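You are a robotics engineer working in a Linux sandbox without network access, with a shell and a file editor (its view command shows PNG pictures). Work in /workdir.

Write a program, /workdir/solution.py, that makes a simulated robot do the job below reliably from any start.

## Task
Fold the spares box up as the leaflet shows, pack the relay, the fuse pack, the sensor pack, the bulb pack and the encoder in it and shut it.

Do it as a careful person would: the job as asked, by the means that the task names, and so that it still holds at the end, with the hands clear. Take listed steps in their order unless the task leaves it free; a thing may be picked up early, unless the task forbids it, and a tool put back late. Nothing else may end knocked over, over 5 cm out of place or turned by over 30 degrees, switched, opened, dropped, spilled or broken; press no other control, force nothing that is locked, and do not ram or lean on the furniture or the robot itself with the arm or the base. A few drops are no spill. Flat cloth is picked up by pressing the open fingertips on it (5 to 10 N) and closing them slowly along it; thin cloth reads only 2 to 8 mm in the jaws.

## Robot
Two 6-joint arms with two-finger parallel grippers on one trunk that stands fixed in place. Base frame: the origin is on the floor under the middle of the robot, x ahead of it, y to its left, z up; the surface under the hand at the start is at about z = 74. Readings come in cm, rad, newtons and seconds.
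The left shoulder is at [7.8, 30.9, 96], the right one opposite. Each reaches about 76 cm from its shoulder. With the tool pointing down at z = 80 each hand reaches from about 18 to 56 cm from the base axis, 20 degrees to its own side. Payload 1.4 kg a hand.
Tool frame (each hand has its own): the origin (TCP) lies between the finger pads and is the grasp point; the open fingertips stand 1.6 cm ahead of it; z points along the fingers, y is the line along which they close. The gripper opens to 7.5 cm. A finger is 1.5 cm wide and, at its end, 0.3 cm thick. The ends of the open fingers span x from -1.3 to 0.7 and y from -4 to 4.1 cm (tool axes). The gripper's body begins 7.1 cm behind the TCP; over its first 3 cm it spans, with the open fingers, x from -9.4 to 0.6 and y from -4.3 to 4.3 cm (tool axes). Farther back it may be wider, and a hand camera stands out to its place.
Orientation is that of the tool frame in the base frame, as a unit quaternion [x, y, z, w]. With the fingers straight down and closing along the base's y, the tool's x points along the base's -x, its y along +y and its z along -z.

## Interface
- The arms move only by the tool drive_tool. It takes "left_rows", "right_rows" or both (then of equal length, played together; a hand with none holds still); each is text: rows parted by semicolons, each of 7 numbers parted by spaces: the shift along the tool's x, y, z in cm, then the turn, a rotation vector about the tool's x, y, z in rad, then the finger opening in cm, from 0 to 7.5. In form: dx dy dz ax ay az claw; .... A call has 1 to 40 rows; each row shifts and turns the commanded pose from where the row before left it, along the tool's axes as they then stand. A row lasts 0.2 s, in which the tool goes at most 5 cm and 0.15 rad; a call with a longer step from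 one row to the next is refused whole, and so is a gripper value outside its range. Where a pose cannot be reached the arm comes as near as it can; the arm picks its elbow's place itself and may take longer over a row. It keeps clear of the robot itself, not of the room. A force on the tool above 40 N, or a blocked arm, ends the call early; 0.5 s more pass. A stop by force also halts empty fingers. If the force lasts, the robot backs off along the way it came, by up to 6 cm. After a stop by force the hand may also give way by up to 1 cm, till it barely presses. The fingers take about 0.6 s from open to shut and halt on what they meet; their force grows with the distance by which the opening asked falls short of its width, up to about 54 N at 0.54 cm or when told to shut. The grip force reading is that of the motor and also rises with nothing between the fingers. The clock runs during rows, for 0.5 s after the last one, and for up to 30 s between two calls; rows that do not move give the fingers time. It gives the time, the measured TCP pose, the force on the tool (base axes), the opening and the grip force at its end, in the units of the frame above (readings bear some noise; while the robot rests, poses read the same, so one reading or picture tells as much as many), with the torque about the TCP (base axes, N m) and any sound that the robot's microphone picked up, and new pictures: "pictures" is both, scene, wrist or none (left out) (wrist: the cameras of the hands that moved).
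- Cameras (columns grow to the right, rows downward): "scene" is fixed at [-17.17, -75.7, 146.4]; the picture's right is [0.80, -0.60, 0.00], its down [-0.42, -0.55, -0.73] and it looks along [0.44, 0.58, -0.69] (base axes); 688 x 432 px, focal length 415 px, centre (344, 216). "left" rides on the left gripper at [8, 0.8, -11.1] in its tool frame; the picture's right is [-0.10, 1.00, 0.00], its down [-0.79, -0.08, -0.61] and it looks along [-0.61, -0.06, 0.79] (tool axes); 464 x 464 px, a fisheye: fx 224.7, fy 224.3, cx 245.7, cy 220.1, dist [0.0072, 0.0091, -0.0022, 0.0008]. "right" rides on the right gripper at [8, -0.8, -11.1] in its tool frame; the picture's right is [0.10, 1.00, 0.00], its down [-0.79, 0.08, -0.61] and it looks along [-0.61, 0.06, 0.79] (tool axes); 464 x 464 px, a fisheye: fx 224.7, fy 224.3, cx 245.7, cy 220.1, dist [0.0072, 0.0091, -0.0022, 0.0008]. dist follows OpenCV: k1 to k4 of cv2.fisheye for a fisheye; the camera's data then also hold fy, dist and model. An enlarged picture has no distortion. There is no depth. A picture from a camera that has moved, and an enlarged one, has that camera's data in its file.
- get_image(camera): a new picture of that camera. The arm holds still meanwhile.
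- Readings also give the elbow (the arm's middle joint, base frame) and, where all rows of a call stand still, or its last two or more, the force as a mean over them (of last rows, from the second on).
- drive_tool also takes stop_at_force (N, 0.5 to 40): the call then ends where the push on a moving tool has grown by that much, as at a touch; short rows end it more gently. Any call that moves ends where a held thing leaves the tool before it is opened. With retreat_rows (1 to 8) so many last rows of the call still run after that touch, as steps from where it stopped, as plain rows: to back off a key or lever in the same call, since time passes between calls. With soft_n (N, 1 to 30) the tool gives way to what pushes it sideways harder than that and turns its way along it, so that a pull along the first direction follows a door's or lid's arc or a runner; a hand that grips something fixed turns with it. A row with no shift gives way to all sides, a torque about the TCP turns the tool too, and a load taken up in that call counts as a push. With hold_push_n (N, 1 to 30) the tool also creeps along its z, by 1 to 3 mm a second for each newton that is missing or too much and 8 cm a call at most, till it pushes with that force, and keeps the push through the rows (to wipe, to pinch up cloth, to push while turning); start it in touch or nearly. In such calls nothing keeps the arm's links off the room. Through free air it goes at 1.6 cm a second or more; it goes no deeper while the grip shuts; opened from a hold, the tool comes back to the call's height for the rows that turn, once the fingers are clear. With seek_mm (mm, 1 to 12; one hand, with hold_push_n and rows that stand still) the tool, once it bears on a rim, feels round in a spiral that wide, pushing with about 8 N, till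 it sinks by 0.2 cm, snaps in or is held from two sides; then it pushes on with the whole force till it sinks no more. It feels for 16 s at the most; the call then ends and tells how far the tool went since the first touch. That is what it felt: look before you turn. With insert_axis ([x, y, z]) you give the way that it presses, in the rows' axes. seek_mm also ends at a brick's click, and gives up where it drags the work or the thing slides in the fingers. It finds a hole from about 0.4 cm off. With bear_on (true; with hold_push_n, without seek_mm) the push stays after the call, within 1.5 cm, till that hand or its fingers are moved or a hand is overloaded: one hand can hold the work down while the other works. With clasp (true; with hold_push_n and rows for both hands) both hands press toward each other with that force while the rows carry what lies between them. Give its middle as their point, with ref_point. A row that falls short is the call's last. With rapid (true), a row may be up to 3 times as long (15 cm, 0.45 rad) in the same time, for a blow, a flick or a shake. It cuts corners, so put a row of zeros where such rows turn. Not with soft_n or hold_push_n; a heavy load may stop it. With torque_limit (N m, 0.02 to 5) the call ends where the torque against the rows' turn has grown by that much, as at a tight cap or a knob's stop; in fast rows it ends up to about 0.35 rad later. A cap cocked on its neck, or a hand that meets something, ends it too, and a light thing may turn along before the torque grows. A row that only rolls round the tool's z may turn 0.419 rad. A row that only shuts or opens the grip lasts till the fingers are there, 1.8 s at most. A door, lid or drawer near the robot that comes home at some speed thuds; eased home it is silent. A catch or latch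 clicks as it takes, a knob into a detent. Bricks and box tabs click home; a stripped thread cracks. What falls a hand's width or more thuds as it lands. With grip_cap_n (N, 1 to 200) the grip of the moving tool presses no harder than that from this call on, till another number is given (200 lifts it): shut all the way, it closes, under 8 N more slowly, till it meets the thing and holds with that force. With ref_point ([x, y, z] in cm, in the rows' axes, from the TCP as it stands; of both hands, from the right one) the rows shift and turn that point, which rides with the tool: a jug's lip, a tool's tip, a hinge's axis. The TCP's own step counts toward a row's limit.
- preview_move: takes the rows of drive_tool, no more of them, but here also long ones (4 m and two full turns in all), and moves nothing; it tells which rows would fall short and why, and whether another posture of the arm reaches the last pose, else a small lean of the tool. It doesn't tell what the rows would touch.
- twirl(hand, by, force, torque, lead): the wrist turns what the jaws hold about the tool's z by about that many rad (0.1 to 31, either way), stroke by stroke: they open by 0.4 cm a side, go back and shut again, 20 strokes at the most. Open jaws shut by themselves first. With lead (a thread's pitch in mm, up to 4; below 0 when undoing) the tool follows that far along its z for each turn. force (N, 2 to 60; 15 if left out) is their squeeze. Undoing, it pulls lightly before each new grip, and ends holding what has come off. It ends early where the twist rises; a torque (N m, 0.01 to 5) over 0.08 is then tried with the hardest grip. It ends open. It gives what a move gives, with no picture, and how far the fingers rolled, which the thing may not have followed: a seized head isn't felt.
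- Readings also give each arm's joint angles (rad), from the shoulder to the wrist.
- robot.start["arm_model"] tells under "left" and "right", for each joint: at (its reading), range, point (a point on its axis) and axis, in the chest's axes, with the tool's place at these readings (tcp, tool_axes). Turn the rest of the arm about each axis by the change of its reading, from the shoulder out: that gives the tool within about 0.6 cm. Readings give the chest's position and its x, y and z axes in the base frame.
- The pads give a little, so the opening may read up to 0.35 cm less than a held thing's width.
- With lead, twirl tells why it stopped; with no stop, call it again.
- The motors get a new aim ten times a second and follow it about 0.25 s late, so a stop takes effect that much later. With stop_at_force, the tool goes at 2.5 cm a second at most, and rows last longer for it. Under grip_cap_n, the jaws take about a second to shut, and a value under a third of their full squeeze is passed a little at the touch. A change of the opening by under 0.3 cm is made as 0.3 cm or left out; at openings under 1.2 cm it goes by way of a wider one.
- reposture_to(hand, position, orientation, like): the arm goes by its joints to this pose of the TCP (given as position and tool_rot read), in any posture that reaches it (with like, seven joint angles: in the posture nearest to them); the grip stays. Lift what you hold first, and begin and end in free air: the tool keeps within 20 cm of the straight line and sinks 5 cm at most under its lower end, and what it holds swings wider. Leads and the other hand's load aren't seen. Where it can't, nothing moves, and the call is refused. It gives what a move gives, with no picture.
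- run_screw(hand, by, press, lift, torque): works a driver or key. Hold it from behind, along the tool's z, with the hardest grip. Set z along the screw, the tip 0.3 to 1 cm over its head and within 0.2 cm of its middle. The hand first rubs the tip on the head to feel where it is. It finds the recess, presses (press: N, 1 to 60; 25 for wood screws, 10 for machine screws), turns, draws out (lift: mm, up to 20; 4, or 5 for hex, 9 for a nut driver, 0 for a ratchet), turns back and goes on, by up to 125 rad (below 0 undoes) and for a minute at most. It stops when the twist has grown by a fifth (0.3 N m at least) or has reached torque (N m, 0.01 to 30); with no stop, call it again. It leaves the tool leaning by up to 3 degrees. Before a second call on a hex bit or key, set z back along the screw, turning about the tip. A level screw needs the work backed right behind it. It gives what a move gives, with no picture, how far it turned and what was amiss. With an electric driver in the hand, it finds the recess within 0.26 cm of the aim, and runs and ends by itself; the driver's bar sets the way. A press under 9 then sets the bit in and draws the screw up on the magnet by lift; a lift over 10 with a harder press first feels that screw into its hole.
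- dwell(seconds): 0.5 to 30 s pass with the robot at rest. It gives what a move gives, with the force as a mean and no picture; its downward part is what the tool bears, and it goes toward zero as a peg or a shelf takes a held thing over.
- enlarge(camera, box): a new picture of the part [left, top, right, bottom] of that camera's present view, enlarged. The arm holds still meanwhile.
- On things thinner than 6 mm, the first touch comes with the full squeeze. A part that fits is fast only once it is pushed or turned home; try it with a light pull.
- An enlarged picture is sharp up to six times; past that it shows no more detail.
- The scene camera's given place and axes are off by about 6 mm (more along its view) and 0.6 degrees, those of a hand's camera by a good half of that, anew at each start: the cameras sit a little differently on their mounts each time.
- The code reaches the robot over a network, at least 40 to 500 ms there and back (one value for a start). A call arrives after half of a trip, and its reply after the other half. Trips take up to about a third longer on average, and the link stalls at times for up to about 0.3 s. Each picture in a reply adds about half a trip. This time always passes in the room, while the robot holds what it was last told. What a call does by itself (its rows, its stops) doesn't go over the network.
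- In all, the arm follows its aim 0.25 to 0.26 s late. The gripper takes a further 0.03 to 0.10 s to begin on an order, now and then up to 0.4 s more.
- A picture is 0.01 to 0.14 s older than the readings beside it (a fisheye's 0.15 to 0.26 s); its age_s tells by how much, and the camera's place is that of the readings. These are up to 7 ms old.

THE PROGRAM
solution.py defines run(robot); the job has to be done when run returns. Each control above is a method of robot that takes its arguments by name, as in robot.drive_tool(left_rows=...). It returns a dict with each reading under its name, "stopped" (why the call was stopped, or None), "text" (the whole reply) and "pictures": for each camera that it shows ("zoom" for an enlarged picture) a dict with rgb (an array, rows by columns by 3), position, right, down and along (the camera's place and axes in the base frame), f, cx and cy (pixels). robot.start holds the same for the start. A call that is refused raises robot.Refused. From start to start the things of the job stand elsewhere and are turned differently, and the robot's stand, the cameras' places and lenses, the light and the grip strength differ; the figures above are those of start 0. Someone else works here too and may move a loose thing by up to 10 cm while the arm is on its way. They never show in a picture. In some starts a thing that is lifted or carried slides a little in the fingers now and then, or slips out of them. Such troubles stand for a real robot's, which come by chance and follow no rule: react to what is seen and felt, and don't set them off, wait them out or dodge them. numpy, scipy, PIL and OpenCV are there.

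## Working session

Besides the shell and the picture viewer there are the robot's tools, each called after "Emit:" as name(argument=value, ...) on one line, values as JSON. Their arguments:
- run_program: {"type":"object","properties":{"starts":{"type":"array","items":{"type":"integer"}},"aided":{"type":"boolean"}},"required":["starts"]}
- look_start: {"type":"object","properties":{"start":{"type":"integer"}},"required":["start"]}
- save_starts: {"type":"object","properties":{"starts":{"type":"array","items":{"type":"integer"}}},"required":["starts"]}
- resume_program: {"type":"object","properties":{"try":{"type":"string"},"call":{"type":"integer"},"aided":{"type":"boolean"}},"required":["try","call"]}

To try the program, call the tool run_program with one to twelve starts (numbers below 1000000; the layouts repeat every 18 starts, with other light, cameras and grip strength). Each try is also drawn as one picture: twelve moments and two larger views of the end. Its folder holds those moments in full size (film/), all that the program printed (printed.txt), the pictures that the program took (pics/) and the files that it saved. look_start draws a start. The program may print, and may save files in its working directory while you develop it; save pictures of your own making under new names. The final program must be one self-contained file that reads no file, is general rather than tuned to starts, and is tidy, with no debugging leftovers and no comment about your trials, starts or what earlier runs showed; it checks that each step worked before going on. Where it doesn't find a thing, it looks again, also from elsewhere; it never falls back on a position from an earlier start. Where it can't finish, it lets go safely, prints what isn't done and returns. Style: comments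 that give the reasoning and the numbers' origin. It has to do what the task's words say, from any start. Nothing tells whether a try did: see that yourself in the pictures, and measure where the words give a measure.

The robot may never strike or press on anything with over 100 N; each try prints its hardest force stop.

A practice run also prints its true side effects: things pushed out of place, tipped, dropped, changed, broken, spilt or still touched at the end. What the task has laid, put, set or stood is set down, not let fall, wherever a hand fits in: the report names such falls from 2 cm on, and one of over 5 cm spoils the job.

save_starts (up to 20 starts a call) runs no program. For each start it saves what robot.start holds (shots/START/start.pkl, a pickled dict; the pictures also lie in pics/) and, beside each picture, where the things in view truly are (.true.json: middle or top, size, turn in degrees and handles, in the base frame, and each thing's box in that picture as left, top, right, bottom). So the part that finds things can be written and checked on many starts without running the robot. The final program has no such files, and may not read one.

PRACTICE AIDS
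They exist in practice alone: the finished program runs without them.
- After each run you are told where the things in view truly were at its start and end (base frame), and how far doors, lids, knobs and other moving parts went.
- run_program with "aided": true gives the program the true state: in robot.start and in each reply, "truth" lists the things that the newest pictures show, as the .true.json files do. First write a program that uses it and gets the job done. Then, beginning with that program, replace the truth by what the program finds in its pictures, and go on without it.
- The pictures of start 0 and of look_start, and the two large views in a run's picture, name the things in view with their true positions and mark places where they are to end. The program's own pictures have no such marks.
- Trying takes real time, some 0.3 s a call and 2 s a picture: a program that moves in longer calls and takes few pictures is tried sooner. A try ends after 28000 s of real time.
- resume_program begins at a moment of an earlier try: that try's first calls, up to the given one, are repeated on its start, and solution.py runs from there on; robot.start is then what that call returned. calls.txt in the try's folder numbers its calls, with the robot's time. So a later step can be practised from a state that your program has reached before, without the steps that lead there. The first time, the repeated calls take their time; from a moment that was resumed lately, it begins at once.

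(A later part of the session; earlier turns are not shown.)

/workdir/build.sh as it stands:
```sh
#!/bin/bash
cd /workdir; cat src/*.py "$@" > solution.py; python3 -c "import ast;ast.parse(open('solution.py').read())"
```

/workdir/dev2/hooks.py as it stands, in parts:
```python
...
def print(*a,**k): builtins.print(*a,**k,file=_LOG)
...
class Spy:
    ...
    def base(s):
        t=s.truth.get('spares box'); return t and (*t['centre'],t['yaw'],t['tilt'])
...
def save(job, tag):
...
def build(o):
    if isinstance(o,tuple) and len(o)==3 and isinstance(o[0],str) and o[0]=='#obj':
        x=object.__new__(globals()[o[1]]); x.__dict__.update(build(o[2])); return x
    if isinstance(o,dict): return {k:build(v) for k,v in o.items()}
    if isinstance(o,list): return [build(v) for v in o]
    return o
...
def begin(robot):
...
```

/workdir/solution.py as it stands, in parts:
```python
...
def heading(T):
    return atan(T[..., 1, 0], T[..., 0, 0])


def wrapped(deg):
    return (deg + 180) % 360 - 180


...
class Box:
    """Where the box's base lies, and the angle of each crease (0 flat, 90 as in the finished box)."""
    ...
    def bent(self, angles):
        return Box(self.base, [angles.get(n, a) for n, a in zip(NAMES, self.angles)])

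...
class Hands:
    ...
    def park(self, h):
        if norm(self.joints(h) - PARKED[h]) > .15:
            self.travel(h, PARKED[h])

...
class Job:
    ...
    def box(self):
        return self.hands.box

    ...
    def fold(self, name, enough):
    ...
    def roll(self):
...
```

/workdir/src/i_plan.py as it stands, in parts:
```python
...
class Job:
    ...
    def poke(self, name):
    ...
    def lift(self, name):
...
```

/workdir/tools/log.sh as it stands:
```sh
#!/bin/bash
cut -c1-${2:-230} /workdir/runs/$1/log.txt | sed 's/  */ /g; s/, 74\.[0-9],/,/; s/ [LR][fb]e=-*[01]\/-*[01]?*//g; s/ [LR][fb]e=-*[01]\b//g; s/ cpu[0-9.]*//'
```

```bash
cd /workdir; cat src/f_hands.py src/e_room.py src/g_survey.py
```

```text
# ---------------------------------------------------------------------------------------------------- moving
# Where an idle hand waits (joint angles): folded up high on its own side, pointing down and away from the work.
PARKED = {"left": np.array([.5, -.2, 1.7, 1.2, 0, 0]), "right": np.array([-.9, -.2, 1.7, 1.2, 0, 0])}


class Hands:
    """Drives the arms, by aims for their joints, and keeps them off the room, the box and each other."""

    def __init__(self, robot):
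        self.robot, self.now = robot, dict(robot.start)
        self.arm = {h: Arm(robot.start, h) for h in HANDS}
        self.aim = {h: self.joints(h) for h in HANDS}
        self.claw = {h: OPEN for h in HANDS}
        self.bias = {h: np.zeros(6) for h in HANDS}      # how far the joints rest short of their aims
        self.adrift = set(HANDS)                         # hands whose aim is known only roughly, as after a stop
        self.room = self.box = None

    def joints(self, h):
        return self.arm[h].joints(self.now[h + "_joint angles"])

    def pose(self, h):
        return self.arm[h].true_pose(self.joints(h))

    def opening(self, h):
        return self.now[h + "_opening"]

    def state(self, h):
        return self.joints(h), self.claw[h]

    def play(self, h, postures, claws=None, lead=0, step=4.0, still=0, **options):
        """Goes through the postures, with the aim `lead` beyond each, by at most `step` cm a row. Returns why the
        robot stopped short, if it did."""
        arm, aims = self.arm[h], np.reshape(postures + lead, (-1, 6))
        claws = np.broadcast_to(np.clip(self.claw[h] if claws is None else claws, 0, OPEN), len(aims))
        path = [np.r_[self.aim[h], self.claw[h]]]
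        for goal in np.c_[np.clip(aims, arm.low + .02, arm.high - .02), claws]:
            T = arm.read_pose(np.linspace(path[-1], goal, 11)[:, :6])
            D = inv(T[:-1]) @ T[1:]
            rows = 10 * max(norm(D[:, :3, 3]).max() / step, norm(rotvec(D[:, :3, :3])).max() / min(.14, step * .06))
            path += list(np.linspace(path[-1], goal, int(rows) + 2)[1:])
        path = np.array(path + path[-1:] * still)
        pictures = options.pop("pictures", "none")
        for first in range(0, len(path) - 1, 40):
            part = path[first:first + 41]
            T = arm.read_pose(part[:, :6])
            D = inv(T[:-1]) @ T[1:]
            rows = ";".join(" ".join("%.6f" % v for v in row) for row in np.c_[D[:, :3, 3], rotvec(D[:, :3, :3]), part[1:, 6]])
            self.now.update(self.robot.drive_tool(**{h + "_rows": rows}, **options,
                                                  pictures=pictures if first + 41 >= len(path) else "none"))
            self.aim[h], self.claw[h] = part[-1, :6], part[-1, 6]
            if self.now["stopped"] or "out of reach" in self.now["text"]:
                # After a stop the robot's aim is where the hand stands; short of a pose, it still has its lead.
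                self.aim[h] = self.joints(h) + (0 if self.now["stopped"] else np.broadcast_to(lead, aims.shape)[-1])
                self.adrift.add(h)
                return self.now["stopped"] or "out of reach"
        return None

    def follow(self, h, poses, claws=None, push=None, **options):
        """Goes through true tool poses. `push` is (force, point of the tool) for the hand to bear on something."""
        q = self.arm[h].solve(np.asarray(poses))
        return self.play(h, q, claws, self.bias[h] + (self.arm[h].give(q, *push) if push else 0), **options)

    def glide(self, h, T, claw=None, **options):
        """Goes to T in a straight line."""
        here = self.pose(h)
        t = np.linspace(0, 1, int(norm(T[:3, 3] - here[:3, 3]) / 2.5) + 2)[1:]
        return self.follow(h, blend(here, T, t), claw, **options)

    def settle(self, h, T, claw=None, within=.25, tries=2, **options):
        """Goes to T in free air, and aims off by what sag and friction leave, till the fingertips are there."""
        stopped = self.glide(h, T, claw, **options)
        for _ in range(tries):
            if stopped or norm(apply(self.pose(h), TIP) - apply(T, TIP)) < within:
                break
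            self.bias[h] = np.clip(self.bias[h] + self.arm[h].solve(T) - self.joints(h), -.06, .06)
            stopped = self.follow(h, T)
        return stopped

    def resync(self, h):
        """Rows are steps from the robot's own aim, so in free air that aim is set anew wherever it may differ from ours."""
        if h in self.adrift:
            aim = self.joints(h)
            self.now.update(self.robot.reposture_to(hand=h, position=self.now[h + "_position"], orientation=self.now[h + "_tool_rot"]))
            self.aim[h] = aim
            self.adrift.discard(h)

    def wait(self, seconds):
        for _ in range(int(np.ceil(seconds / 30)) * (seconds > .5)):
            self.now.update(self.robot.dwell(seconds=float(seconds / np.ceil(seconds / 30))))

    def grip(self, h, claw, force=200):
        self.play(h, self.aim[h], claw, still=1, grip_cap_n=force)
        return self.opening(h)

    def clearance(self, h, q, opening, cloud=None, other=None, tips=True):
        """The least gap (cm) between the arm at each posture and the table, the room, `cloud` and the other arm
        (`other`: its posture and opening). Without `tips`, the fingers' ends may touch the table."""
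        c, r = self.arm[h].balls(q, opening)
        counts = np.where(tips | (np.arange(len(r)) >= TIPS), 0, np.inf)
        gap = np.minimum(self.room.gap(c), c[..., 2] - TABLE + counts)
        if cloud is not None and len(cloud):
            gap = np.minimum(gap, cKDTree(cloud).query(c)[0])
        if other is not None:
            c2, r2 = self.arm[OTHER[h]].balls(*other)
            gap = np.minimum(gap, (norm(c[..., None, :] - c2) - r2).min(-1) - 1)
        return (gap - r).min(-1)

    def route(self, h, goal, claw):
        """A way through the joints' space: straight if that is free, else over ever higher ends."""
        arm, start = self.arm[h], self.joints(h)
        lifted = lambda q, by: np.clip(arm.solve(raised(arm.true_pose(q), by)), arm.low + .08, arm.high - .08)
        gap = lambda q: self.clearance(h, q, max(claw, self.claw[h]), self.box.cloud(), self.state(OTHER[h]))
        ways = [[goal]] + [[lifted(start, a), lifted(goal, b), goal] for a in (4, 9, 15) for b in (4, 9, 15)]
        ways += [[lifted(start, 9), via, lifted(goal, 9), goal] for via in (PARKED[h], np.r_[goal[0], PARKED[h][1:5], goal[5]])]
        best, worst = None, -np.inf
        for way in ways:
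            q = np.vstack([np.linspace(a, b, 16) for a, b in zip([start] + way, way)])
            # Near its ends a way can't be freer than they are; from there it should gain room quickly, up to 3 cm.
            tip = apply(arm.read_pose(q), TIP)
            ends = gap(np.array([start, goal]))
            wanted = np.minimum(3, np.minimum(ends[0] + .2 * norm(tip - tip[0]), ends[1] + .2 * norm(tip - tip[-1])))
            short = (gap(q) - wanted).min()
            if short > worst:
                best, worst = way, short
            if worst > -.3:
                break
        return best, worst > -2 and ends[1] > -.3

    def travel(self, h, goal, claw=None, **options):
        """Takes the hand through free air to these joint angles."""
        claw = self.claw[h] if claw is None else claw
        self.resync(h)
        way, free = self.route(h, goal, claw)
        if not free and norm(self.joints(OTHER[h]) - PARKED[OTHER[h]]) > .3:
            self.park(OTHER[h])
            way, free = self.route(h, goal, claw)
        if not free:
            raise Failed("no free way for the %s hand" % h)
        stopped = self.play(h, np.array(way), claw, self.bias[h], step=4.8, **options)
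        if stopped:
            raise Failed("the %s hand was stopped on its way: %s" % (h, stopped))
        if norm(self.joints(h) - self.aim[h]) > .12:
            self.adrift.add(h)
            raise Failed("the %s hand did not get to its place %s" % (h, np.degrees(self.joints(h) - self.aim[h])))

    def park(self, h):
        if norm(self.joints(h) - PARKED[h]) > .15:
            self.travel(h, PARKED[h])

    def picture(self, h):
        """The hand's view. Its picture is up to 0.26 s older than the readings, so the arm must have come to rest."""
        self.play(h, self.aim[h], pictures="wrist")
        return self.view(h)

    def view(self, camera):
        view = View(self.now["pictures"][camera], self.arm[camera].camera(self.joints(camera)) if camera in HANDS else None)
        for h in set(HANDS) - {camera}:
            centres, radii = self.arm[h].balls(self.joints(h), self.claw[h])
            view.hide(centres[-8:], radii[-8:] + 2.5)
        return view

    def viewpoints(self, h, points, near, far, count=3000):
        """Postures at which the hand's camera has these points well in view, from `near` to `far` cm off."""
        arm, random = self.arm[h], np.random.default_rng(0)
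        along = unit(np.c_[random.uniform(-1.3, 1.3, (count, 2)), -np.ones(count)])
        R = frame(along, random.normal(size=(count, 3)))
        eye = points.mean(0) - along * random.uniform(near, far, (count, 1))
        # The fingers hide the picture's lower middle, so the points are put 12 degrees above its centre.
        q = arm.solve(pose(R @ turn(X, -12), eye) @ inv(arm.mount))
        q = q[arm.room(q) > 8]
        q = q[self.clearance(h, q, OPEN, self.box.cloud(), self.state(OTHER[h])) > 5]
        d = unit(apply(inv(arm.camera(q))[:, None], points))
        return q, ((abs(d[..., :2]).max(-1) < sin(50)) & (d[..., 2] > .4) & (d[..., 1] < .35)).mean(1)


# ---------------------------------------------------------------------------------------------------- the room
def to_platform(points):
    """Distance to the plate that carries the arms (up to x = 15.5, z from 78 to 88.5), less the 1 cm that the robot
    itself keeps from it."""
    return np.hypot(np.maximum(points[..., 0] - 15.5, 0), np.maximum(abs(points[..., 2] - 83.25) - 5.25, 0)) - 1


class Room:
    """What stands on the table. Only a cell that has shown the table's blue, or lay under the blank, counts as free."""

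    def __init__(self, views, blank):
        blue, white, seen = (np.zeros(GRID.shape[:2]) for _ in range(3))
        for v in views:
            px = v.pixel(GRID)
            # Far off, a pixel covers more than a cell, and small errors of the camera's angle count for much.
            valid = (sample(v.light, px) > 8) & (norm(GRID - v.T[:3, 3]) < (65 if v.lens else 200))
            warm = sample(v.warm, px)
            blue += valid * (warm < -.07) * (warm > -.24) * (1 if v.lens else .6)
            white += valid * (abs(warm) < .05) * (sample(v.light, px) > 140)
            seen += valid
        under = np.max([_inside(k, apply(inv(blank.base), GRID)) for k in range(len(NAMES))], 0) > -.7
        bare = ndimage.binary_opening(blue > np.minimum(1.5, .5 * seen), np.ones((3, 3)))
        patch, _ = ndimage.label(bare | under)
        bare &= patch == lookup(patch, blank.base[:3, 3])
        top = np.zeros(bare.shape, np.uint8)
        cv2.fillPoly(top, [cv2.boxPoints(cv2.minAreaRect(np.argwhere(bare)[:, ::-1])).round().astype(np.int32)], 1)
        self.inland = CELL * (ndimage.distance_transform_edt(top) - ndimage.distance_transform_edt(1 - top))
        self.things = ndimage.binary_opening((self.inland > 1.5) & ~bare & ~under, np.ones((2, 2)))
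        # The leaflets are the only tall things: white from most sides, and far wider than any label.
        tall = ndimage.binary_opening(self.things & (white > .4 * seen), np.ones((7, 7)))
        tall = ndimage.binary_dilation(tall, iterations=8, mask=self.things)
        self.to_tall = CELL * ndimage.distance_transform_edt(~tall)
        self.update([])

    def update(self, items):
        """Things that are no items are taken to be 5 cm high (memory modules in their tray, the heat sink)."""
        self.to_things = CELL * ndimage.distance_transform_edt(~self.things)
        self.items = items

    def gap(self, points):
        """Distance from points to the nearest thing on the table, or to the robot's own platform."""
        gaps = [to_platform(points), lookup(self.to_tall, points),
                np.hypot(lookup(self.to_things, points), np.maximum(points[..., 2] - TABLE - 5, 0))]
        gaps += [norm(np.maximum(abs(apply(inv(item.T), points)) - item.size / 2, 0)) for item in self.items]
        return np.min(gaps, 0)


# ---------------------------------------------------------------------------------------------------- the survey
STIFF = np.full(len(NAMES), .01)       # a spread for creases that are known to be flat


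def calibrate(arms, blank, shots):
    """Fits both arms' calibrations and the flat blank's place to the edge points of all shots (hand, joints, view,
    points). Returns the blank and how many pixels each shot's points miss it by."""
    def misses(x):
        arms["left"].cal, arms["right"].cal = x[:48].reshape(2, 24) * Arm.SPREAD
        base = blank.moved(*x[48:]).base
        return [((view.pixel(apply(base, flat), arms[h].camera(q)) - seen) * n).sum(1) for h, q, view, (_, flat, n, seen) in shots]

    # As in refine(), a point counts as good to 2 pixels. The blank may shift by some 2 cm against the scene's picture.
    x = least_squares(lambda x: np.r_[np.concatenate(misses(x)) / 2, x[:48], x[48:] / [2, 2, 4]],
                      np.r_[arms["left"].cal / Arm.SPREAD, arms["right"].cal / Arm.SPREAD, 0, 0, 0], max_nfev=6).x
    rest = [np.sqrt(np.mean(m ** 2)) for m in misses(x)]
    for h, q, view, _ in shots:
        view.T = arms[h].camera(q)
    return blank.moved(*x[48:]), rest


def flat_on_table(box):
    return Box(pose(turn(Z, heading(box.base)), [*box.base[:2, 3], TABLE + CARD / 2]), box.angles)


def survey(hands):
    """Finds the blank, and uses it as a chart on which each arm learns where its hand truly is: the motors' readings
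    are off by up to 6 degrees. The same pictures then give the map of the table. Returns those pictures."""
    first = [hands.view(camera) for camera in ("scene", *HANDS)]
    blank, score = find_blank(first)
    if score < 300:
        raise Failed("the blank is not in sight")
    hands.box = flat_on_table(refine(first[0], search(first[0], blank, 3, {}), 1, STIFF)[0])
    hands.room = Room(first[:1], hands.box)
    shots = []
    for h in ("right", "left"):
        hands.park(OTHER[h])
        places, share = hands.viewpoints(h, apply(hands.box.base, RIM[::10] * (1, 1 if h == "right" else .6, 1)) +
                                         (h == "left") * 10 * Y, 24, 45, 8000)
        places = places[share > .8]
        if len(places) < 8:
            raise Failed("the %s hand can't get a view of the blank" % h)
        # Eight postures as unlike each other as can be, visited in the order of the hand's roll.
        chosen = [places[0]]
        for _ in range(7):
            chosen.append(places[norm((places[:, None] - chosen) * [2, 2, 2, 1.5, 1.5, 1]).min(1).argmax()])
        for q in sorted(chosen, key=lambda q: q[5]):
            hands.travel(h, q)
            view = hands.picture(h)
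            _, points, bad = refine(view, search(view, hands.box, 4, {}), 3, STIFF, (20, 12, 8, 5, 3))
            if points and len(points[0]) > 60 + bad:
                shots.append((h, hands.joints(h), view, points))
                hands.box, rest = calibrate(hands.arm, hands.box, shots)
                hands.room = Room(first[:1] + [shot[2] for shot in shots], hands.box)
                continue
            if True:
                print(h, "bad", points and len(points[0]), bad)
    return [shot[2] for shot in shots]
```

```bash
cd /workdir; cat src/d_see.py; cat tools/common.py tools/l.sh tools/sh.py; ls runs | tail -20; ls start0/pics
```

```text
# ---------------------------------------------------------------------------------------------------- pictures
def camera_pose(picture):
    u, _, v = np.linalg.svd(np.column_stack([picture["right"], picture["down"], picture["along"]]))
    return pose(u @ v, picture["position"])


def sample(image, px):
    px = np.asarray(px, np.float32)
    rows = px.reshape(-1, px.shape[-2], 2)
    return cv2.remap(image, rows[..., 0], rows[..., 1], cv2.INTER_LINEAR).reshape(px.shape[:-1] + image.shape[2:])


def warmth(rgb):
    """About +0.10 on card, -0.14 on the blue table and 0 on grey; the 60 keeps grain in the dark from counting."""
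    return (rgb[..., 0] - rgb[..., 2]) / (rgb.sum(-1) + 60)


class View:
    """A picture with its camera, and with what its colours say about card and table."""

    def __init__(self, picture, T=None):
        self.T = camera_pose(picture) if T is None else T
        self.focal = np.array([picture["f"], picture.get("fy", picture["f"])])
        self.centre = np.array([picture["cx"], picture["cy"]]) - .5
        self.lens = [*picture["dist"][::-1], 1] if picture.get("model") == "fisheye" else None
        rgb = cv2.GaussianBlur(np.asarray(picture["rgb"], np.float32), (0, 0), .7)
        table = warmth(rgb) < -.1
        if table.sum() > 1000:                       # the table's blue serves as the white balance
            rgb *= np.float32([78, 104, 133]) / np.median(rgb[table], 0)
        self.rgb, self.warm, self.light = rgb, warmth(rgb), rgb.mean(-1)
        card = np.clip((self.warm - .03) / .03, 0, 1) * (self.warm < .22) * (self.light < 225)
        blue = np.clip((-self.warm - .05) / .04, 0, 1)
        # Dark grey may be a finger or an arm in front of the card, so it says nothing; light grey is floor or leaflet.
        self.evidence = card - np.maximum(blue, .5 * (self.warm < .02) * (self.light > 115))
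        # A cut edge shows its flutes as a dark line on the card.
        closed = cv2.morphologyEx(self.light, cv2.MORPH_CLOSE, np.ones((9, 9), np.uint8))
        amid = cv2.blur(card.astype(np.float32), (11, 11)) > .7
        self.line = cv2.GaussianBlur(np.clip(1 - self.light / (closed + 1), 0, .5) * amid, (0, 0), 1.3)

    def hide(self, centres, radii):
        """Blanks out what these balls cover, so that an arm's white links aren't taken for anything else."""
        mask = np.zeros(self.light.shape, np.uint8)
        for centre, px, radius in zip(apply(inv(self.T), centres), self.pixel(centres), radii):
            if centre[2] > radius:
                cv2.circle(mask, tuple(px.astype(int)), int(self.focal[0] * radius / (norm(centre) if self.lens else centre[2])), 1, -1)
        for layer in (self.light, self.evidence, self.warm, self.line):
            layer[mask > 0] = 0
        return self

    def pixel(self, points, T=None):
        d = apply(inv(self.T if T is None else T), points)
        if self.lens is None:
            return self.centre + self.focal * d[..., :2] / np.maximum(d[..., 2:], 1e-2)
        r = norm(d[..., :2])[..., None] + 1e-9
        angle = np.arctan2(r, d[..., 2:])
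        return self.centre + self.focal * d[..., :2] / r * angle * np.polyval(self.lens, angle ** 2)

    def ray(self, px):
        m = (np.asarray(px, float) - self.centre) / self.focal
        depth = np.ones_like(m[..., :1])
        if self.lens is not None:
            angle = r = norm(m)[..., None] + 1e-9
            for _ in range(5):
                angle = r / np.polyval(self.lens, angle ** 2)
            m, depth = m / r * np.sin(angle), np.cos(angle)
        return rotate(self.T, unit(np.concatenate([m, depth], -1)))

    def edges(self, box):
        """The box's edges as they should show: those against the background, and cut edges against its own card."""
        T = box.panels()[RIM_PANEL]
        p, out, up = apply(T, RIM), rotate(T, RIM_NORMAL), T[:, :3, 2]
        eye = self.T[:3, 3]
        facing = (unit(eye - p) * out).sum(1)
        px = self.pixel(p)
        along = self.pixel(p + .05 * np.cross(up, out)) - px
        n = unit(np.c_[along[:, 1], -along[:, 0]] + 1e-9)
        n *= np.sign(((self.pixel(p + .05 * out) - px) * n).sum(1) + 1e-9)[:, None]
        # Of the card's two faces, the one that reaches farther out in the picture makes the outline.
        face = np.sign(((self.pixel(p + .05 * up) - px) * n).sum(1)) * CARD / 2
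        outer = self.pixel(p + face[:, None] * up)
        far = box.hit(eye, unit(p - eye))
        far[RIM_PANEL, np.arange(len(p))] = np.inf
        shown = (far.min(0) > norm(p - eye) - .5) & (sample(self.light, px) > 8)
        clear = np.all([np.isinf(box.hit(eye, self.ray(outer + k * n), .1)).all(0) for k in (3.5, 7)], 0)
        line = shown & ~clear & RIM_CUT & (facing > .25) & (apply(inv(box.base), p)[:, 2] > 1)
        index = np.flatnonzero(shown & clear | line)
        flat = RIM[index] + (face * ~line)[index, None] * Z
        return index, flat, n[index], line[index], norm(along)[index] * .6 / .05

    def agreement(self, box, lines=False):
        """Card-coloured pixels inside the box's outline less the table-coloured ones, and dark lines at its cut edges."""
        px = self.pixel(apply(box.panels()[RIM_PANEL], RIM))
        mask = np.zeros(self.light.shape, np.uint8)
        for k in range(len(NAMES)):
            cv2.fillPoly(mask, [np.clip(px[RIM_PANEL == k] * 8, -4e4, 4e4).astype(np.int32)], 1, shift=3)
        score = self.evidence[mask > 0].sum()
        if lines:
            index, _, _, line, length = self.edges(box)
            # A cut edge darkens the line picture by about 0.2, bare card by 0.02; it weighs as a band 5 pixels wide.
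            score += 25 * ((sample(self.line, px[index]) - .06) * length)[line].sum() if len(index) else 0
        return score

    def match(self, box, reach):
        """For each expected edge point, the pixel of the likeliest real edge within `reach` pixels across it."""
        index, flat, n, line, _ = self.edges(box)
        if len(index) < 10:
            return index[:0], flat[:0], n[:0], n[:0], 0
        px = self.pixel(apply(box.panels()[RIM_PANEL[index]], flat))
        steps = np.arange(-reach - 3, reach + 3.01, .5)
        path = px[:, None] + steps[:, None] * n[:, None]
        warm, evidence, dark = sample(self.warm, path), sample(self.evidence, path), sample(self.line, path)
        border = (warm[:, 4:-8] - warm[:, 8:-4]) * (evidence[:, :-12] > .3) * (evidence[:, 12:] < -.3)
        strength = np.where(line[:, None], dark[:, 6:-6] - .04, border) * np.exp(-.3 * (steps[6:-6] / reach) ** 2)
        best = strength.argmax(1)
        rows, mid = np.arange(len(best)), np.clip(best, 1, strength.shape[1] - 2)
        before, peak, after = (strength[rows, mid + k] for k in (-1, 0, 1))
        offset = steps[6:-6][best] + .5 * np.clip(.5 * (before - after) / np.minimum(before - 2 * peak + after, -1e-6), -.5, .5)
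        found = (peak > .04) & (best == mid)
        # An outline point counts as refuted where the picture shows only card, or only table, on both sides of it.
        inner, outer = evidence[:, len(steps) // 2 - 6], evidence[:, len(steps) // 2 + 6]
        refuted = ~line & ~found & ((inner < -.5) | (outer > .5))
        return index[found], flat[found], n[found], (px + offset[:, None] * n)[found], refuted.sum()


def search(view, box, slack, ranges):
    """Coarse fit: shift the box by up to about `slack` cm and swing the named creases through their ranges."""
    def swung(box, ranges):
        for name, (low, high) in ranges.items():
            box = max([box] + [box.bent({name: a}) for a in np.arange(low, high + 1, 3)], key=lambda b: view.agreement(b, True))
        return box

    box = swung(box, ranges)
    for step in (slack / 2, slack / 4, slack / 8):
        for _ in range(12 if step > .1 else 0):
            tries = [box] + [box.moved(*(s * step * e * [1, 1, 3])) for e in np.eye(3) for s in (1, -1)]
            best = max(tries, key=view.agreement)
            if best is box:
                break
            box = best
        box = swung(box, ranges)
        ranges = {name: (max(low, box[name] - 12), min(high, box[name] + 12)) for name, (low, high) in ranges.items()}
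    return box


def refine(view, box, lift, spread, reaches=(10, 6, 4, 3)):
    """Fine fit to the edges. `lift` (cm) and `spread` (degrees, for each crease) say how far the box may seem to be
    off the table and its creases off their known angles. Returns the box, the edge points that agree with it and
    the number that don't."""
    known = box.angles
    weight = 1 / np.r_[5, 5, lift, lift * 2, lift * 2, 15, spread[1:]] ** 2
    for reach in reaches:
        index, flat, n, seen, refuted = view.match(box, reach)
        if len(index) < 15:
            return box, None, refuted
        for _ in range(3):
            T = box.panels()
            p = apply(T[RIM_PANEL[index]], flat)
            miss = ((view.pixel(p) - seen) * n).sum(1)
            slope = np.stack([((view.pixel(p + .01 * e) - seen) * n).sum(1) - miss for e in np.eye(3)], 1) / .01
            axes = np.vstack([np.eye(3), rotate(T, AXIS)[1:]])
            pivots = np.vstack([np.tile(T[0, :3, 3], (3, 1)), apply(T, PIVOT)[1:]])
            swings = (np.cross(axes, p[:, None] - pivots) * slope[:, None]).sum(-1) * np.radians(1)
            J = np.c_[slope, swings * np.vstack([np.ones((3, len(p))), CARRIES[1:, RIM_PANEL[index]]]).T]
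            # Neighbouring points share their errors, so each counts as good to 2 pixels only.
            w = .25 / (1 + (3 * miss / reach) ** 2) ** 2
            off = np.r_[0, 0, T[0, 2, 3] - TABLE - CARD / 2, np.degrees([-T[0, 1, 2], T[0, 0, 2]]), 0, (box.angles - known)[1:]]
            x = -np.linalg.solve(J.T @ (J * w[:, None]) + np.diag(weight), J.T @ (w * miss) + weight * off)
            box = Box(pose(spin(np.radians(x[3:6])) @ T[0, :3, :3], T[0, :3, 3] + x[:3]), box.angles + np.r_[0, x[6:]])
    good = abs(miss) < 1.5
    return box, (index[good], flat[good], n[good], seen[good]), refuted + (~good).sum()


# The table is mapped in cells of 0.5 cm, over all that the arms can reach.
CELL, CORNER = 0.5, np.array([-10.0, -90.0])
GRID = np.stack([*np.meshgrid(*(c + CELL * np.arange(n) for c, n in zip(CORNER, (220, 320))), indexing="ij"),
                 np.full((220, 320), TABLE)], -1)


def lookup(field, points):
    cell = np.clip(np.round((points[..., :2] - CORNER) / CELL).astype(int), 0, np.array(field.shape) - 1)
    return field[cell[..., 0], cell[..., 1]]


def find_blank(views):
    """The flat blank: where its shape covers the most card and the least table, tried every cm and 4 degrees."""
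    seen = sum(sample(v.evidence, v.pixel(GRID[::2, ::2])) for v in views).astype(np.float32)
    best = -np.inf
    for yaw in range(0, 360, 4):
        shape = np.zeros((73, 73), np.float32)
        for corners in OUTLINE:
            cv2.fillPoly(shape, [((corners @ turn(Z, yaw)[:2, :2].T + 36)[:, ::-1] * 8).astype(np.int32)], 1, shift=3)
        # Card just outside the outline speaks against a place, too.
        score = cv2.filter2D(seen, -1, 2 * shape - cv2.dilate(shape, np.ones((5, 5))), borderType=cv2.BORDER_CONSTANT)
        cell = np.unravel_index(score.argmax(), score.shape)
        if score[cell] > best:
            best, box = score[cell], Box(pose(turn(Z, yaw), GRID[::2, ::2][cell] + CARD / 2 * Z))
    return box, best

import sys,json,glob,pickle,time,numpy as np,cv2
np.set_printoptions(precision=2,suppress=True,linewidth=200)
def load_src(*names):
    g={}
    for n in names:
        f=glob.glob('/workdir/src/'+n+'*.py')[0]
        exec(compile(open(f).read(),f,'exec'),g)
    return g
def pic(path):
    d=json.load(open(path[:-4]+'.json'));d['rgb']=cv2.imread(path)[...,::-1].copy();return d
def sheet(ims,cols,path,scale=1):
    ims=[cv2.resize(i,None,fx=scale,fy=scale,interpolation=cv2.INTER_AREA) if scale!=1 else i for i in ims]
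    h=max(i.shape[0] for i in ims);w=max(i.shape[1] for i in ims)
    W=np.zeros((h*((len(ims)+cols-1)//cols),w*cols,3),np.uint8)
    for k,i in enumerate(ims): W[k//cols*h:k//cols*h+i.shape[0],k%cols*w:k%cols*w+i.shape[1]]=i
    cv2.imwrite(path,W[...,::-1])
def truth0(s):
    T={}
    for c in ['scene','left','right']:
        for t in json.load(open(f'/workdir/shots/{s}/pics/000_{c}.true.json'))['things']: T.setdefault(t['name'],t)
    return T
def start(s): return pickle.load(open(f'/workdir/shots/{s}/start.pkl','rb'))
#!/bin/bash
# compact log: l.sh RUN [from-pattern]
/workdir/tools/log.sh $1 400 | sed -n "/${2:-.}/,\$p" | grep -v "bear \|down [0-9]\|squeeze" | sed 's/ at \[[^)]*)//; s/; the commanded pose.*//; s/ (the readings are.*//; s/stopped in //'
from common import *
import os
d='/workdir/runs/'+sys.argv[1];ims=[]
for a in sys.argv[3:]:
    f=(glob.glob(f'{d}/pics/{int(a):03d}_*.png') if a.isdigit() else glob.glob(f'{d}/{a}*'))
    for g in sorted(f):
        im=cv2.imread(g)[...,::-1].copy();cv2.putText(im,os.path.basename(g)[:14],(3,15),0,.5,(255,255,0),1);ims.append(im)
sheet(ims,int(sys.argv[2]),'/workdir/pics/a.png')
022_start17
023_start17
024_start17
025_start17
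026_start17
027_start17
028_start17
029_start17
030_start17
031_start17
032_start17
033_start17
034_start17
035_start17
036_start11
036_start17
036_start3
036_start5
036_start6
036_start8
000_left.json
000_left.png
000_right.json
000_right.png
000_scene.json
000_scene.png
```

View /workdir/start0/pics/000_scene.png

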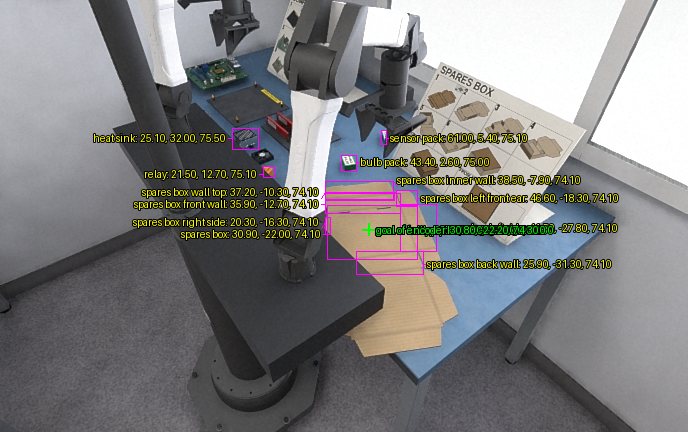

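```bash
cd /workdir; cat > dev2/x2.py <<'E'

EARS=('left back ear','right back ear','left front ear','right front ear')
def run(robot):
    job,tag=begin(robot);job.hands.robot.cheat=True
    try:
        if tag=='survey':
            job.hands.park('left')
            for name in ('right side','left side'): job.fold(name,82,149)
            save(job,'sides');tag='sides'
        if tag=='sides':
            for name in EARS:
                for k in range(2):
                    if job.box[name]<78: job.poke(name)
            save(job,'ears');tag='ears'
        if tag=='ears':
            for k in range(2):
                if job.box['front']<18: job.lift('front')
            save(job,'lifted');tag='lifted'
        if tag=='lifted':
            job.roll()
            save(job,'rolled');tag='rolled'
    except Exception: print(traceback.format_exc()[-900:])
E
./build.sh dev2/hooks.py dev2/x2.py
cat > tools/t3.py <<'E'
from common import *
import os;os.chdir('/tmp')
exec(open('/workdir/solution.py').read());print=builtins.print
class Done(Exception): pass
for s in sys.argv[1:]:
    c=pickle.load(open(glob.glob(f'/workdir/runs/{s}/ck_*_survey.pkl')[0],'rb'));H=build(c[6])
    if isinstance(H,Hands): job=object.__new__(Job);job.hands=H
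    else: job=H;H=job.hands
    print('=====',s,H.box.base[:2,3],'%.0f'%heading(H.box.base))
    def draw(way,goal): print('  draw',way.name,way.hand,way.station,way.sign,way.lean,goal[:2,3]-H.box.base[:2,3],'%.0f'%wrapped(heading(goal)-heading(H.box.base)));H.box=Box(goal,H.box.angles)
    def once(way,last): H.box=H.box.bent({way.name:84})
    def travel(h,q,*a,**k): raise Done
    job.draw=draw;job.fold_once=once;H.travel=travel
    def step(f,after,*a):
        t0=time.time()
        try: f(*a)
        except Done: pass
        except Failed as e: print('  FAILED',e)
        H.box=H.box.bent(after)
        if time.time()-t0>4: print('     %.1f s'%(time.time()-t0))
    for name in ('right side','left side','right side'): step(job.fold,{},name,70,149)
    for name in EARS: step(job.poke,{name:80},name)
    step(job.lift,{'front':22},'front')
    step(job.roll,{n: 90 for n in ("front", "top", "inner", "right side", "left side", "right front ear", "left front ear")})
    for name in ('right wing','left wing','flap'): step(job.fold,{},name,70,156);print('' if H.box[name]>70 else 'NO '+name,end='')
    step(job.lift,{'back':35},'back')
    step(job.shut,{})
E
cd tools; time python3 t3.py 036_start17 036_start6 036_start11
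```

```text
===== 036_start17 [ 38.82 -12.54] 153
Fold right side right 5 1 0 42 inset 2.08
Fold left side right 5 -1 0 42 inset 2.08
Poke left back ear right cost 0.7 holder [-4.    0.    0.15] 1.3
  draw right side right 4 1 0 [6. 6.] 24
Poke right back ear right cost 1.0 holder [ 0.   -4.    0.15] 1.6
     13.6 s
  draw right side right 4 1 0 [-10.   0.] 32
Poke left front ear left cost 1.0 holder [0.   4.   0.15] 0.9
     8.0 s
  draw right side right 4 1 0 [6. 2.] -48
Poke right front ear left cost 1.0 holder [4.   4.   0.15] 1.2
     8.1 s
Lift front left cost 0.0 holder [0.   3.   0.15] 0.3
Over front left cost 0.0 holder [0.   3.   0.15] 0.6
Fold right wing right 23 1 15 42 inset 2.88
Fold left wing right 19 -1 0 42 inset 2.88
Fold flap right 0 -1 0 42 inset 2.94
Lift back right cost 0.0 holder [ 0.   -7.82  4.95] 0.6
Over back right cost 0.0 holder [ 0.   -7.82  4.95] 0.9
===== 036_start6 [40.96 -9.47] -176
Fold right side right 5 1 0 35 inset 2.08
  draw right side right 4 1 0 [-2.  0.] 0
Fold left side right 5 -1 0 42 inset 2.08
  draw right side right 4 1 0 [-6.  0.] -16
Poke left back ear right cost 1.0 holder [ 0.   -4.    0.15] 1.3
     10.1 s
  draw right side right -4 1 0 [10.  4.] 16
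Poke right back ear right cost 1.0 holder [4.   0.   0.15] 1.3
     10.9 s
  draw right side right 0 1 0 [-8. -2.] 32
Poke left front ear left cost 0.9 holder [-4.    0.    0.15] 1.0
     8.8 s
  draw right side right 4 1 0 [8. 0.] -48
Poke right front ear left cost 1.0 holder [4.   0.   0.15] 1.0
     9.5 s
Lift front left cost 0.0 holder [0.   1.   0.15] 0.4
Over front left cost 0.0 holder [0.   1.   0.15] 0.6
Fold right wing right 25 1 0 42 inset 2.88
Fold left wing right 19 -1 0 42 inset 2.88
Fold flap right 5 -1 0 42 inset 2.94
Lift back right cost 0.0 holder [ 0.   -7.82  4.95] 0.4
Over back right cost 0.0 holder [ 3.   -7.82  4.95] 1.3
===== 036_start11 [ 43.98 -16.74] -178
Fold right side right 5 -1 0 35 inset 2.08
Fold left side right 5 1 0 42 inset 2.08
  draw right side right -4 1 0 [-8.  0.] -8
Poke left back ear right cost 0.5 holder [4.   0.   0.15] 1.3
     11.0 s
  draw right side right -4 1 0 [4. 2.] 32
Poke right back ear right cost 0.8 holder [ 4.   -4.    0.15] 1.8
     9.3 s
  draw right side right 4 -1 0 [-4. -2.] 16
Poke left front ear left cost 0.8 holder [4.   4.   0.15] 1.2
     7.6 s
  FAILED no way to get both hands to the right front ear
     10.2 s
  draw right side right 4 -1 0 [2. 0.] -16
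Lift front left cost 0.0 holder [3.   3.   0.15] 0.5
Over front left cost 0.5 holder [0.   3.   0.15] 0.8
Fold right wing right 19 -1 0 28 inset 2.88
Fold left wing right 19 1 -15 42 inset 2.88
Fold flap right 5 -1 0 42 inset 2.94
Lift back right cost 0.5 holder [ 0.   -7.82  4.95] 0.4
  draw right side right 0 1 0 [-2. 10.] -40
Over back right cost 0.0 holder [ 0.   -7.82  4.95] 1.1
     8.7 s
real	2m18.802s
user	2m17.771s
sys	0m0.996s
```

Emit:
resume_program(try="036_start17", call=124, aided=true)

```text
start 17: the program ran to its end; ended at 699 s after 172 calls; force stops 1, the hardest at 40 N; side effects: none; picture: runs/037_start17/film.png
truly, at the start (base frame, cm): spares box middle [39.9, -12.5, 74.1], turned 154.0 degrees; relay middle [29.3, 21.8, 75.1], turned 90.0 degrees; spares box inside top [39.8, -12.7, 74.3], turned 154.0 degrees; fuse pack middle [22.9, 12.3, 74.9], turned 36.0 degrees; sensor pack middle [33.9, 12.2, 75.1], turned 84.0 degrees; bulb pack middle [66.1, 18.2, 75.0], turned -96.0 degrees; encoder middle [55.9, 17.6, 75.2], turned 4.0 degrees; spares box right side middle [29.0, -7.2, 74.1], turned to 0.0 degrees (shut 90.0, open 0.0); processor middle [41.1, 28.2, 76.0], turned -90.0 degrees; processor fan middle [30.1, 31.0, 74.7], turned -90.0 degrees; spares box right front ear middle [33.8, 2.4, 74.1], turned to -0.0 degrees (shut 90.0, open 0.0); spares box right back ear middle [24.4, -16.6, 74.1], turned to 0.0 degrees (shut 90.0, open 0.0); coin cell middle [47.1, 28.2, 76.0], turned -90.0 degrees; spares box front wall middle [44.5, -3.0, 74.1], turned to -0.0 degrees (shut 90.0, open 0.0); spares box back wall middle [35.2, -22.0, 74.1], turned to -0.0 degrees (shut 90.0, open 0.0); spares box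 wall top middle [45.7, -0.6, 74.1], turned to -0.0 degrees (shut 90.0, open 0.0)
truly, at the end (base frame, cm): spares box middle [42.2, -1.4, 74.2], turned 162.0 degrees; relay middle [29.3, 21.8, 75.1], turned 90.0 degrees; spares box inside top [42.1, -1.6, 74.3], turned 162.0 degrees; sensor pack middle [22.2, 11.4, 75.1], turned 39.0 degrees; bulb pack middle [66.1, 18.2, 75.0], turned -96.0 degrees; encoder middle [55.9, 17.6, 75.2], turned 4.0 degrees; spares box inner wall middle [44.9, 6.9, 81.3], turned to 1.5 degrees (shut 90.0, open 0.0); spares box wall top middle [45.3, 8.0, 78.9], turned to 48.3 degrees (shut 90.0, open 0.0); spares box right front ear middle [36.9, 8.1, 77.5], turned to 98.7 degrees (shut 90.0, open 0.0); spares box front wall middle [45.1, 7.3, 76.4], turned to 66.4 degrees (shut 90.0, open 0.0); spares box left front ear middle [52.0, 3.1, 77.5], turned to 98.5 degrees (shut 90.0, open 0.0); spares box right side middle [32.1, 1.9, 76.4], turned to 66.5 degrees (shut 90.0, open 0.0); spares box left side middle [52.2, -4.7, 76.4], turned to 67.6 degrees (shut 90.0, open 0.0); spares box right back ear middle [32.1, -5.8, 77.4], turned to 100.0 degrees (shut 90.0, open 0.0); spares box left back ear middle [47.3, -11.4, 77.4], turned to 87.8 degrees (shut 90.0, open 0.0); spares box back wall middle [38.9, -11.4, 74.2], turned to -0.0 degrees (shut 90.0, open 0.0)
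truly, parts that move: spares box right side turns from 90 (shut) to 0 (open) degrees: 0 at the start, 0 to 138.8 on the way, 66.5 at the end; spares box right front ear turns from 90 (shut) to 0 (open) degrees: -0 at the start, -9 to 166.5 on the way, 98.7 at the end; spares box right back ear turns from 90 (shut) to 0 (open) degrees: 0 at the start, -8.9 to 166.6 on the way, 100 at the end; spares box front wall turns from 90 (shut) to 0 (open) degrees: -0 at the start, -0 to 114.5 on the way, 66.4 at the end; spares box back wall turns from 90 (shut) to 0 (open) degrees: -0 at the start, -0.4 to 0.3 on the way, -0 at the end; spares box wall top turns from 90 (shut) to 0 (open) degrees: -0 at the start, -1.2 to 89.2 on the way, 48.3 at the end; spares box inner wall turns from 90 (shut) to 0 (open) degrees: 0 at the start, -0.9 to 13.1 on the way, 1.5 at the end; spares box left side turns from 90 (shut) to 0 (open) degrees: 0 at the start, 0 to 140.4 on the way, 67.6 at the end
```

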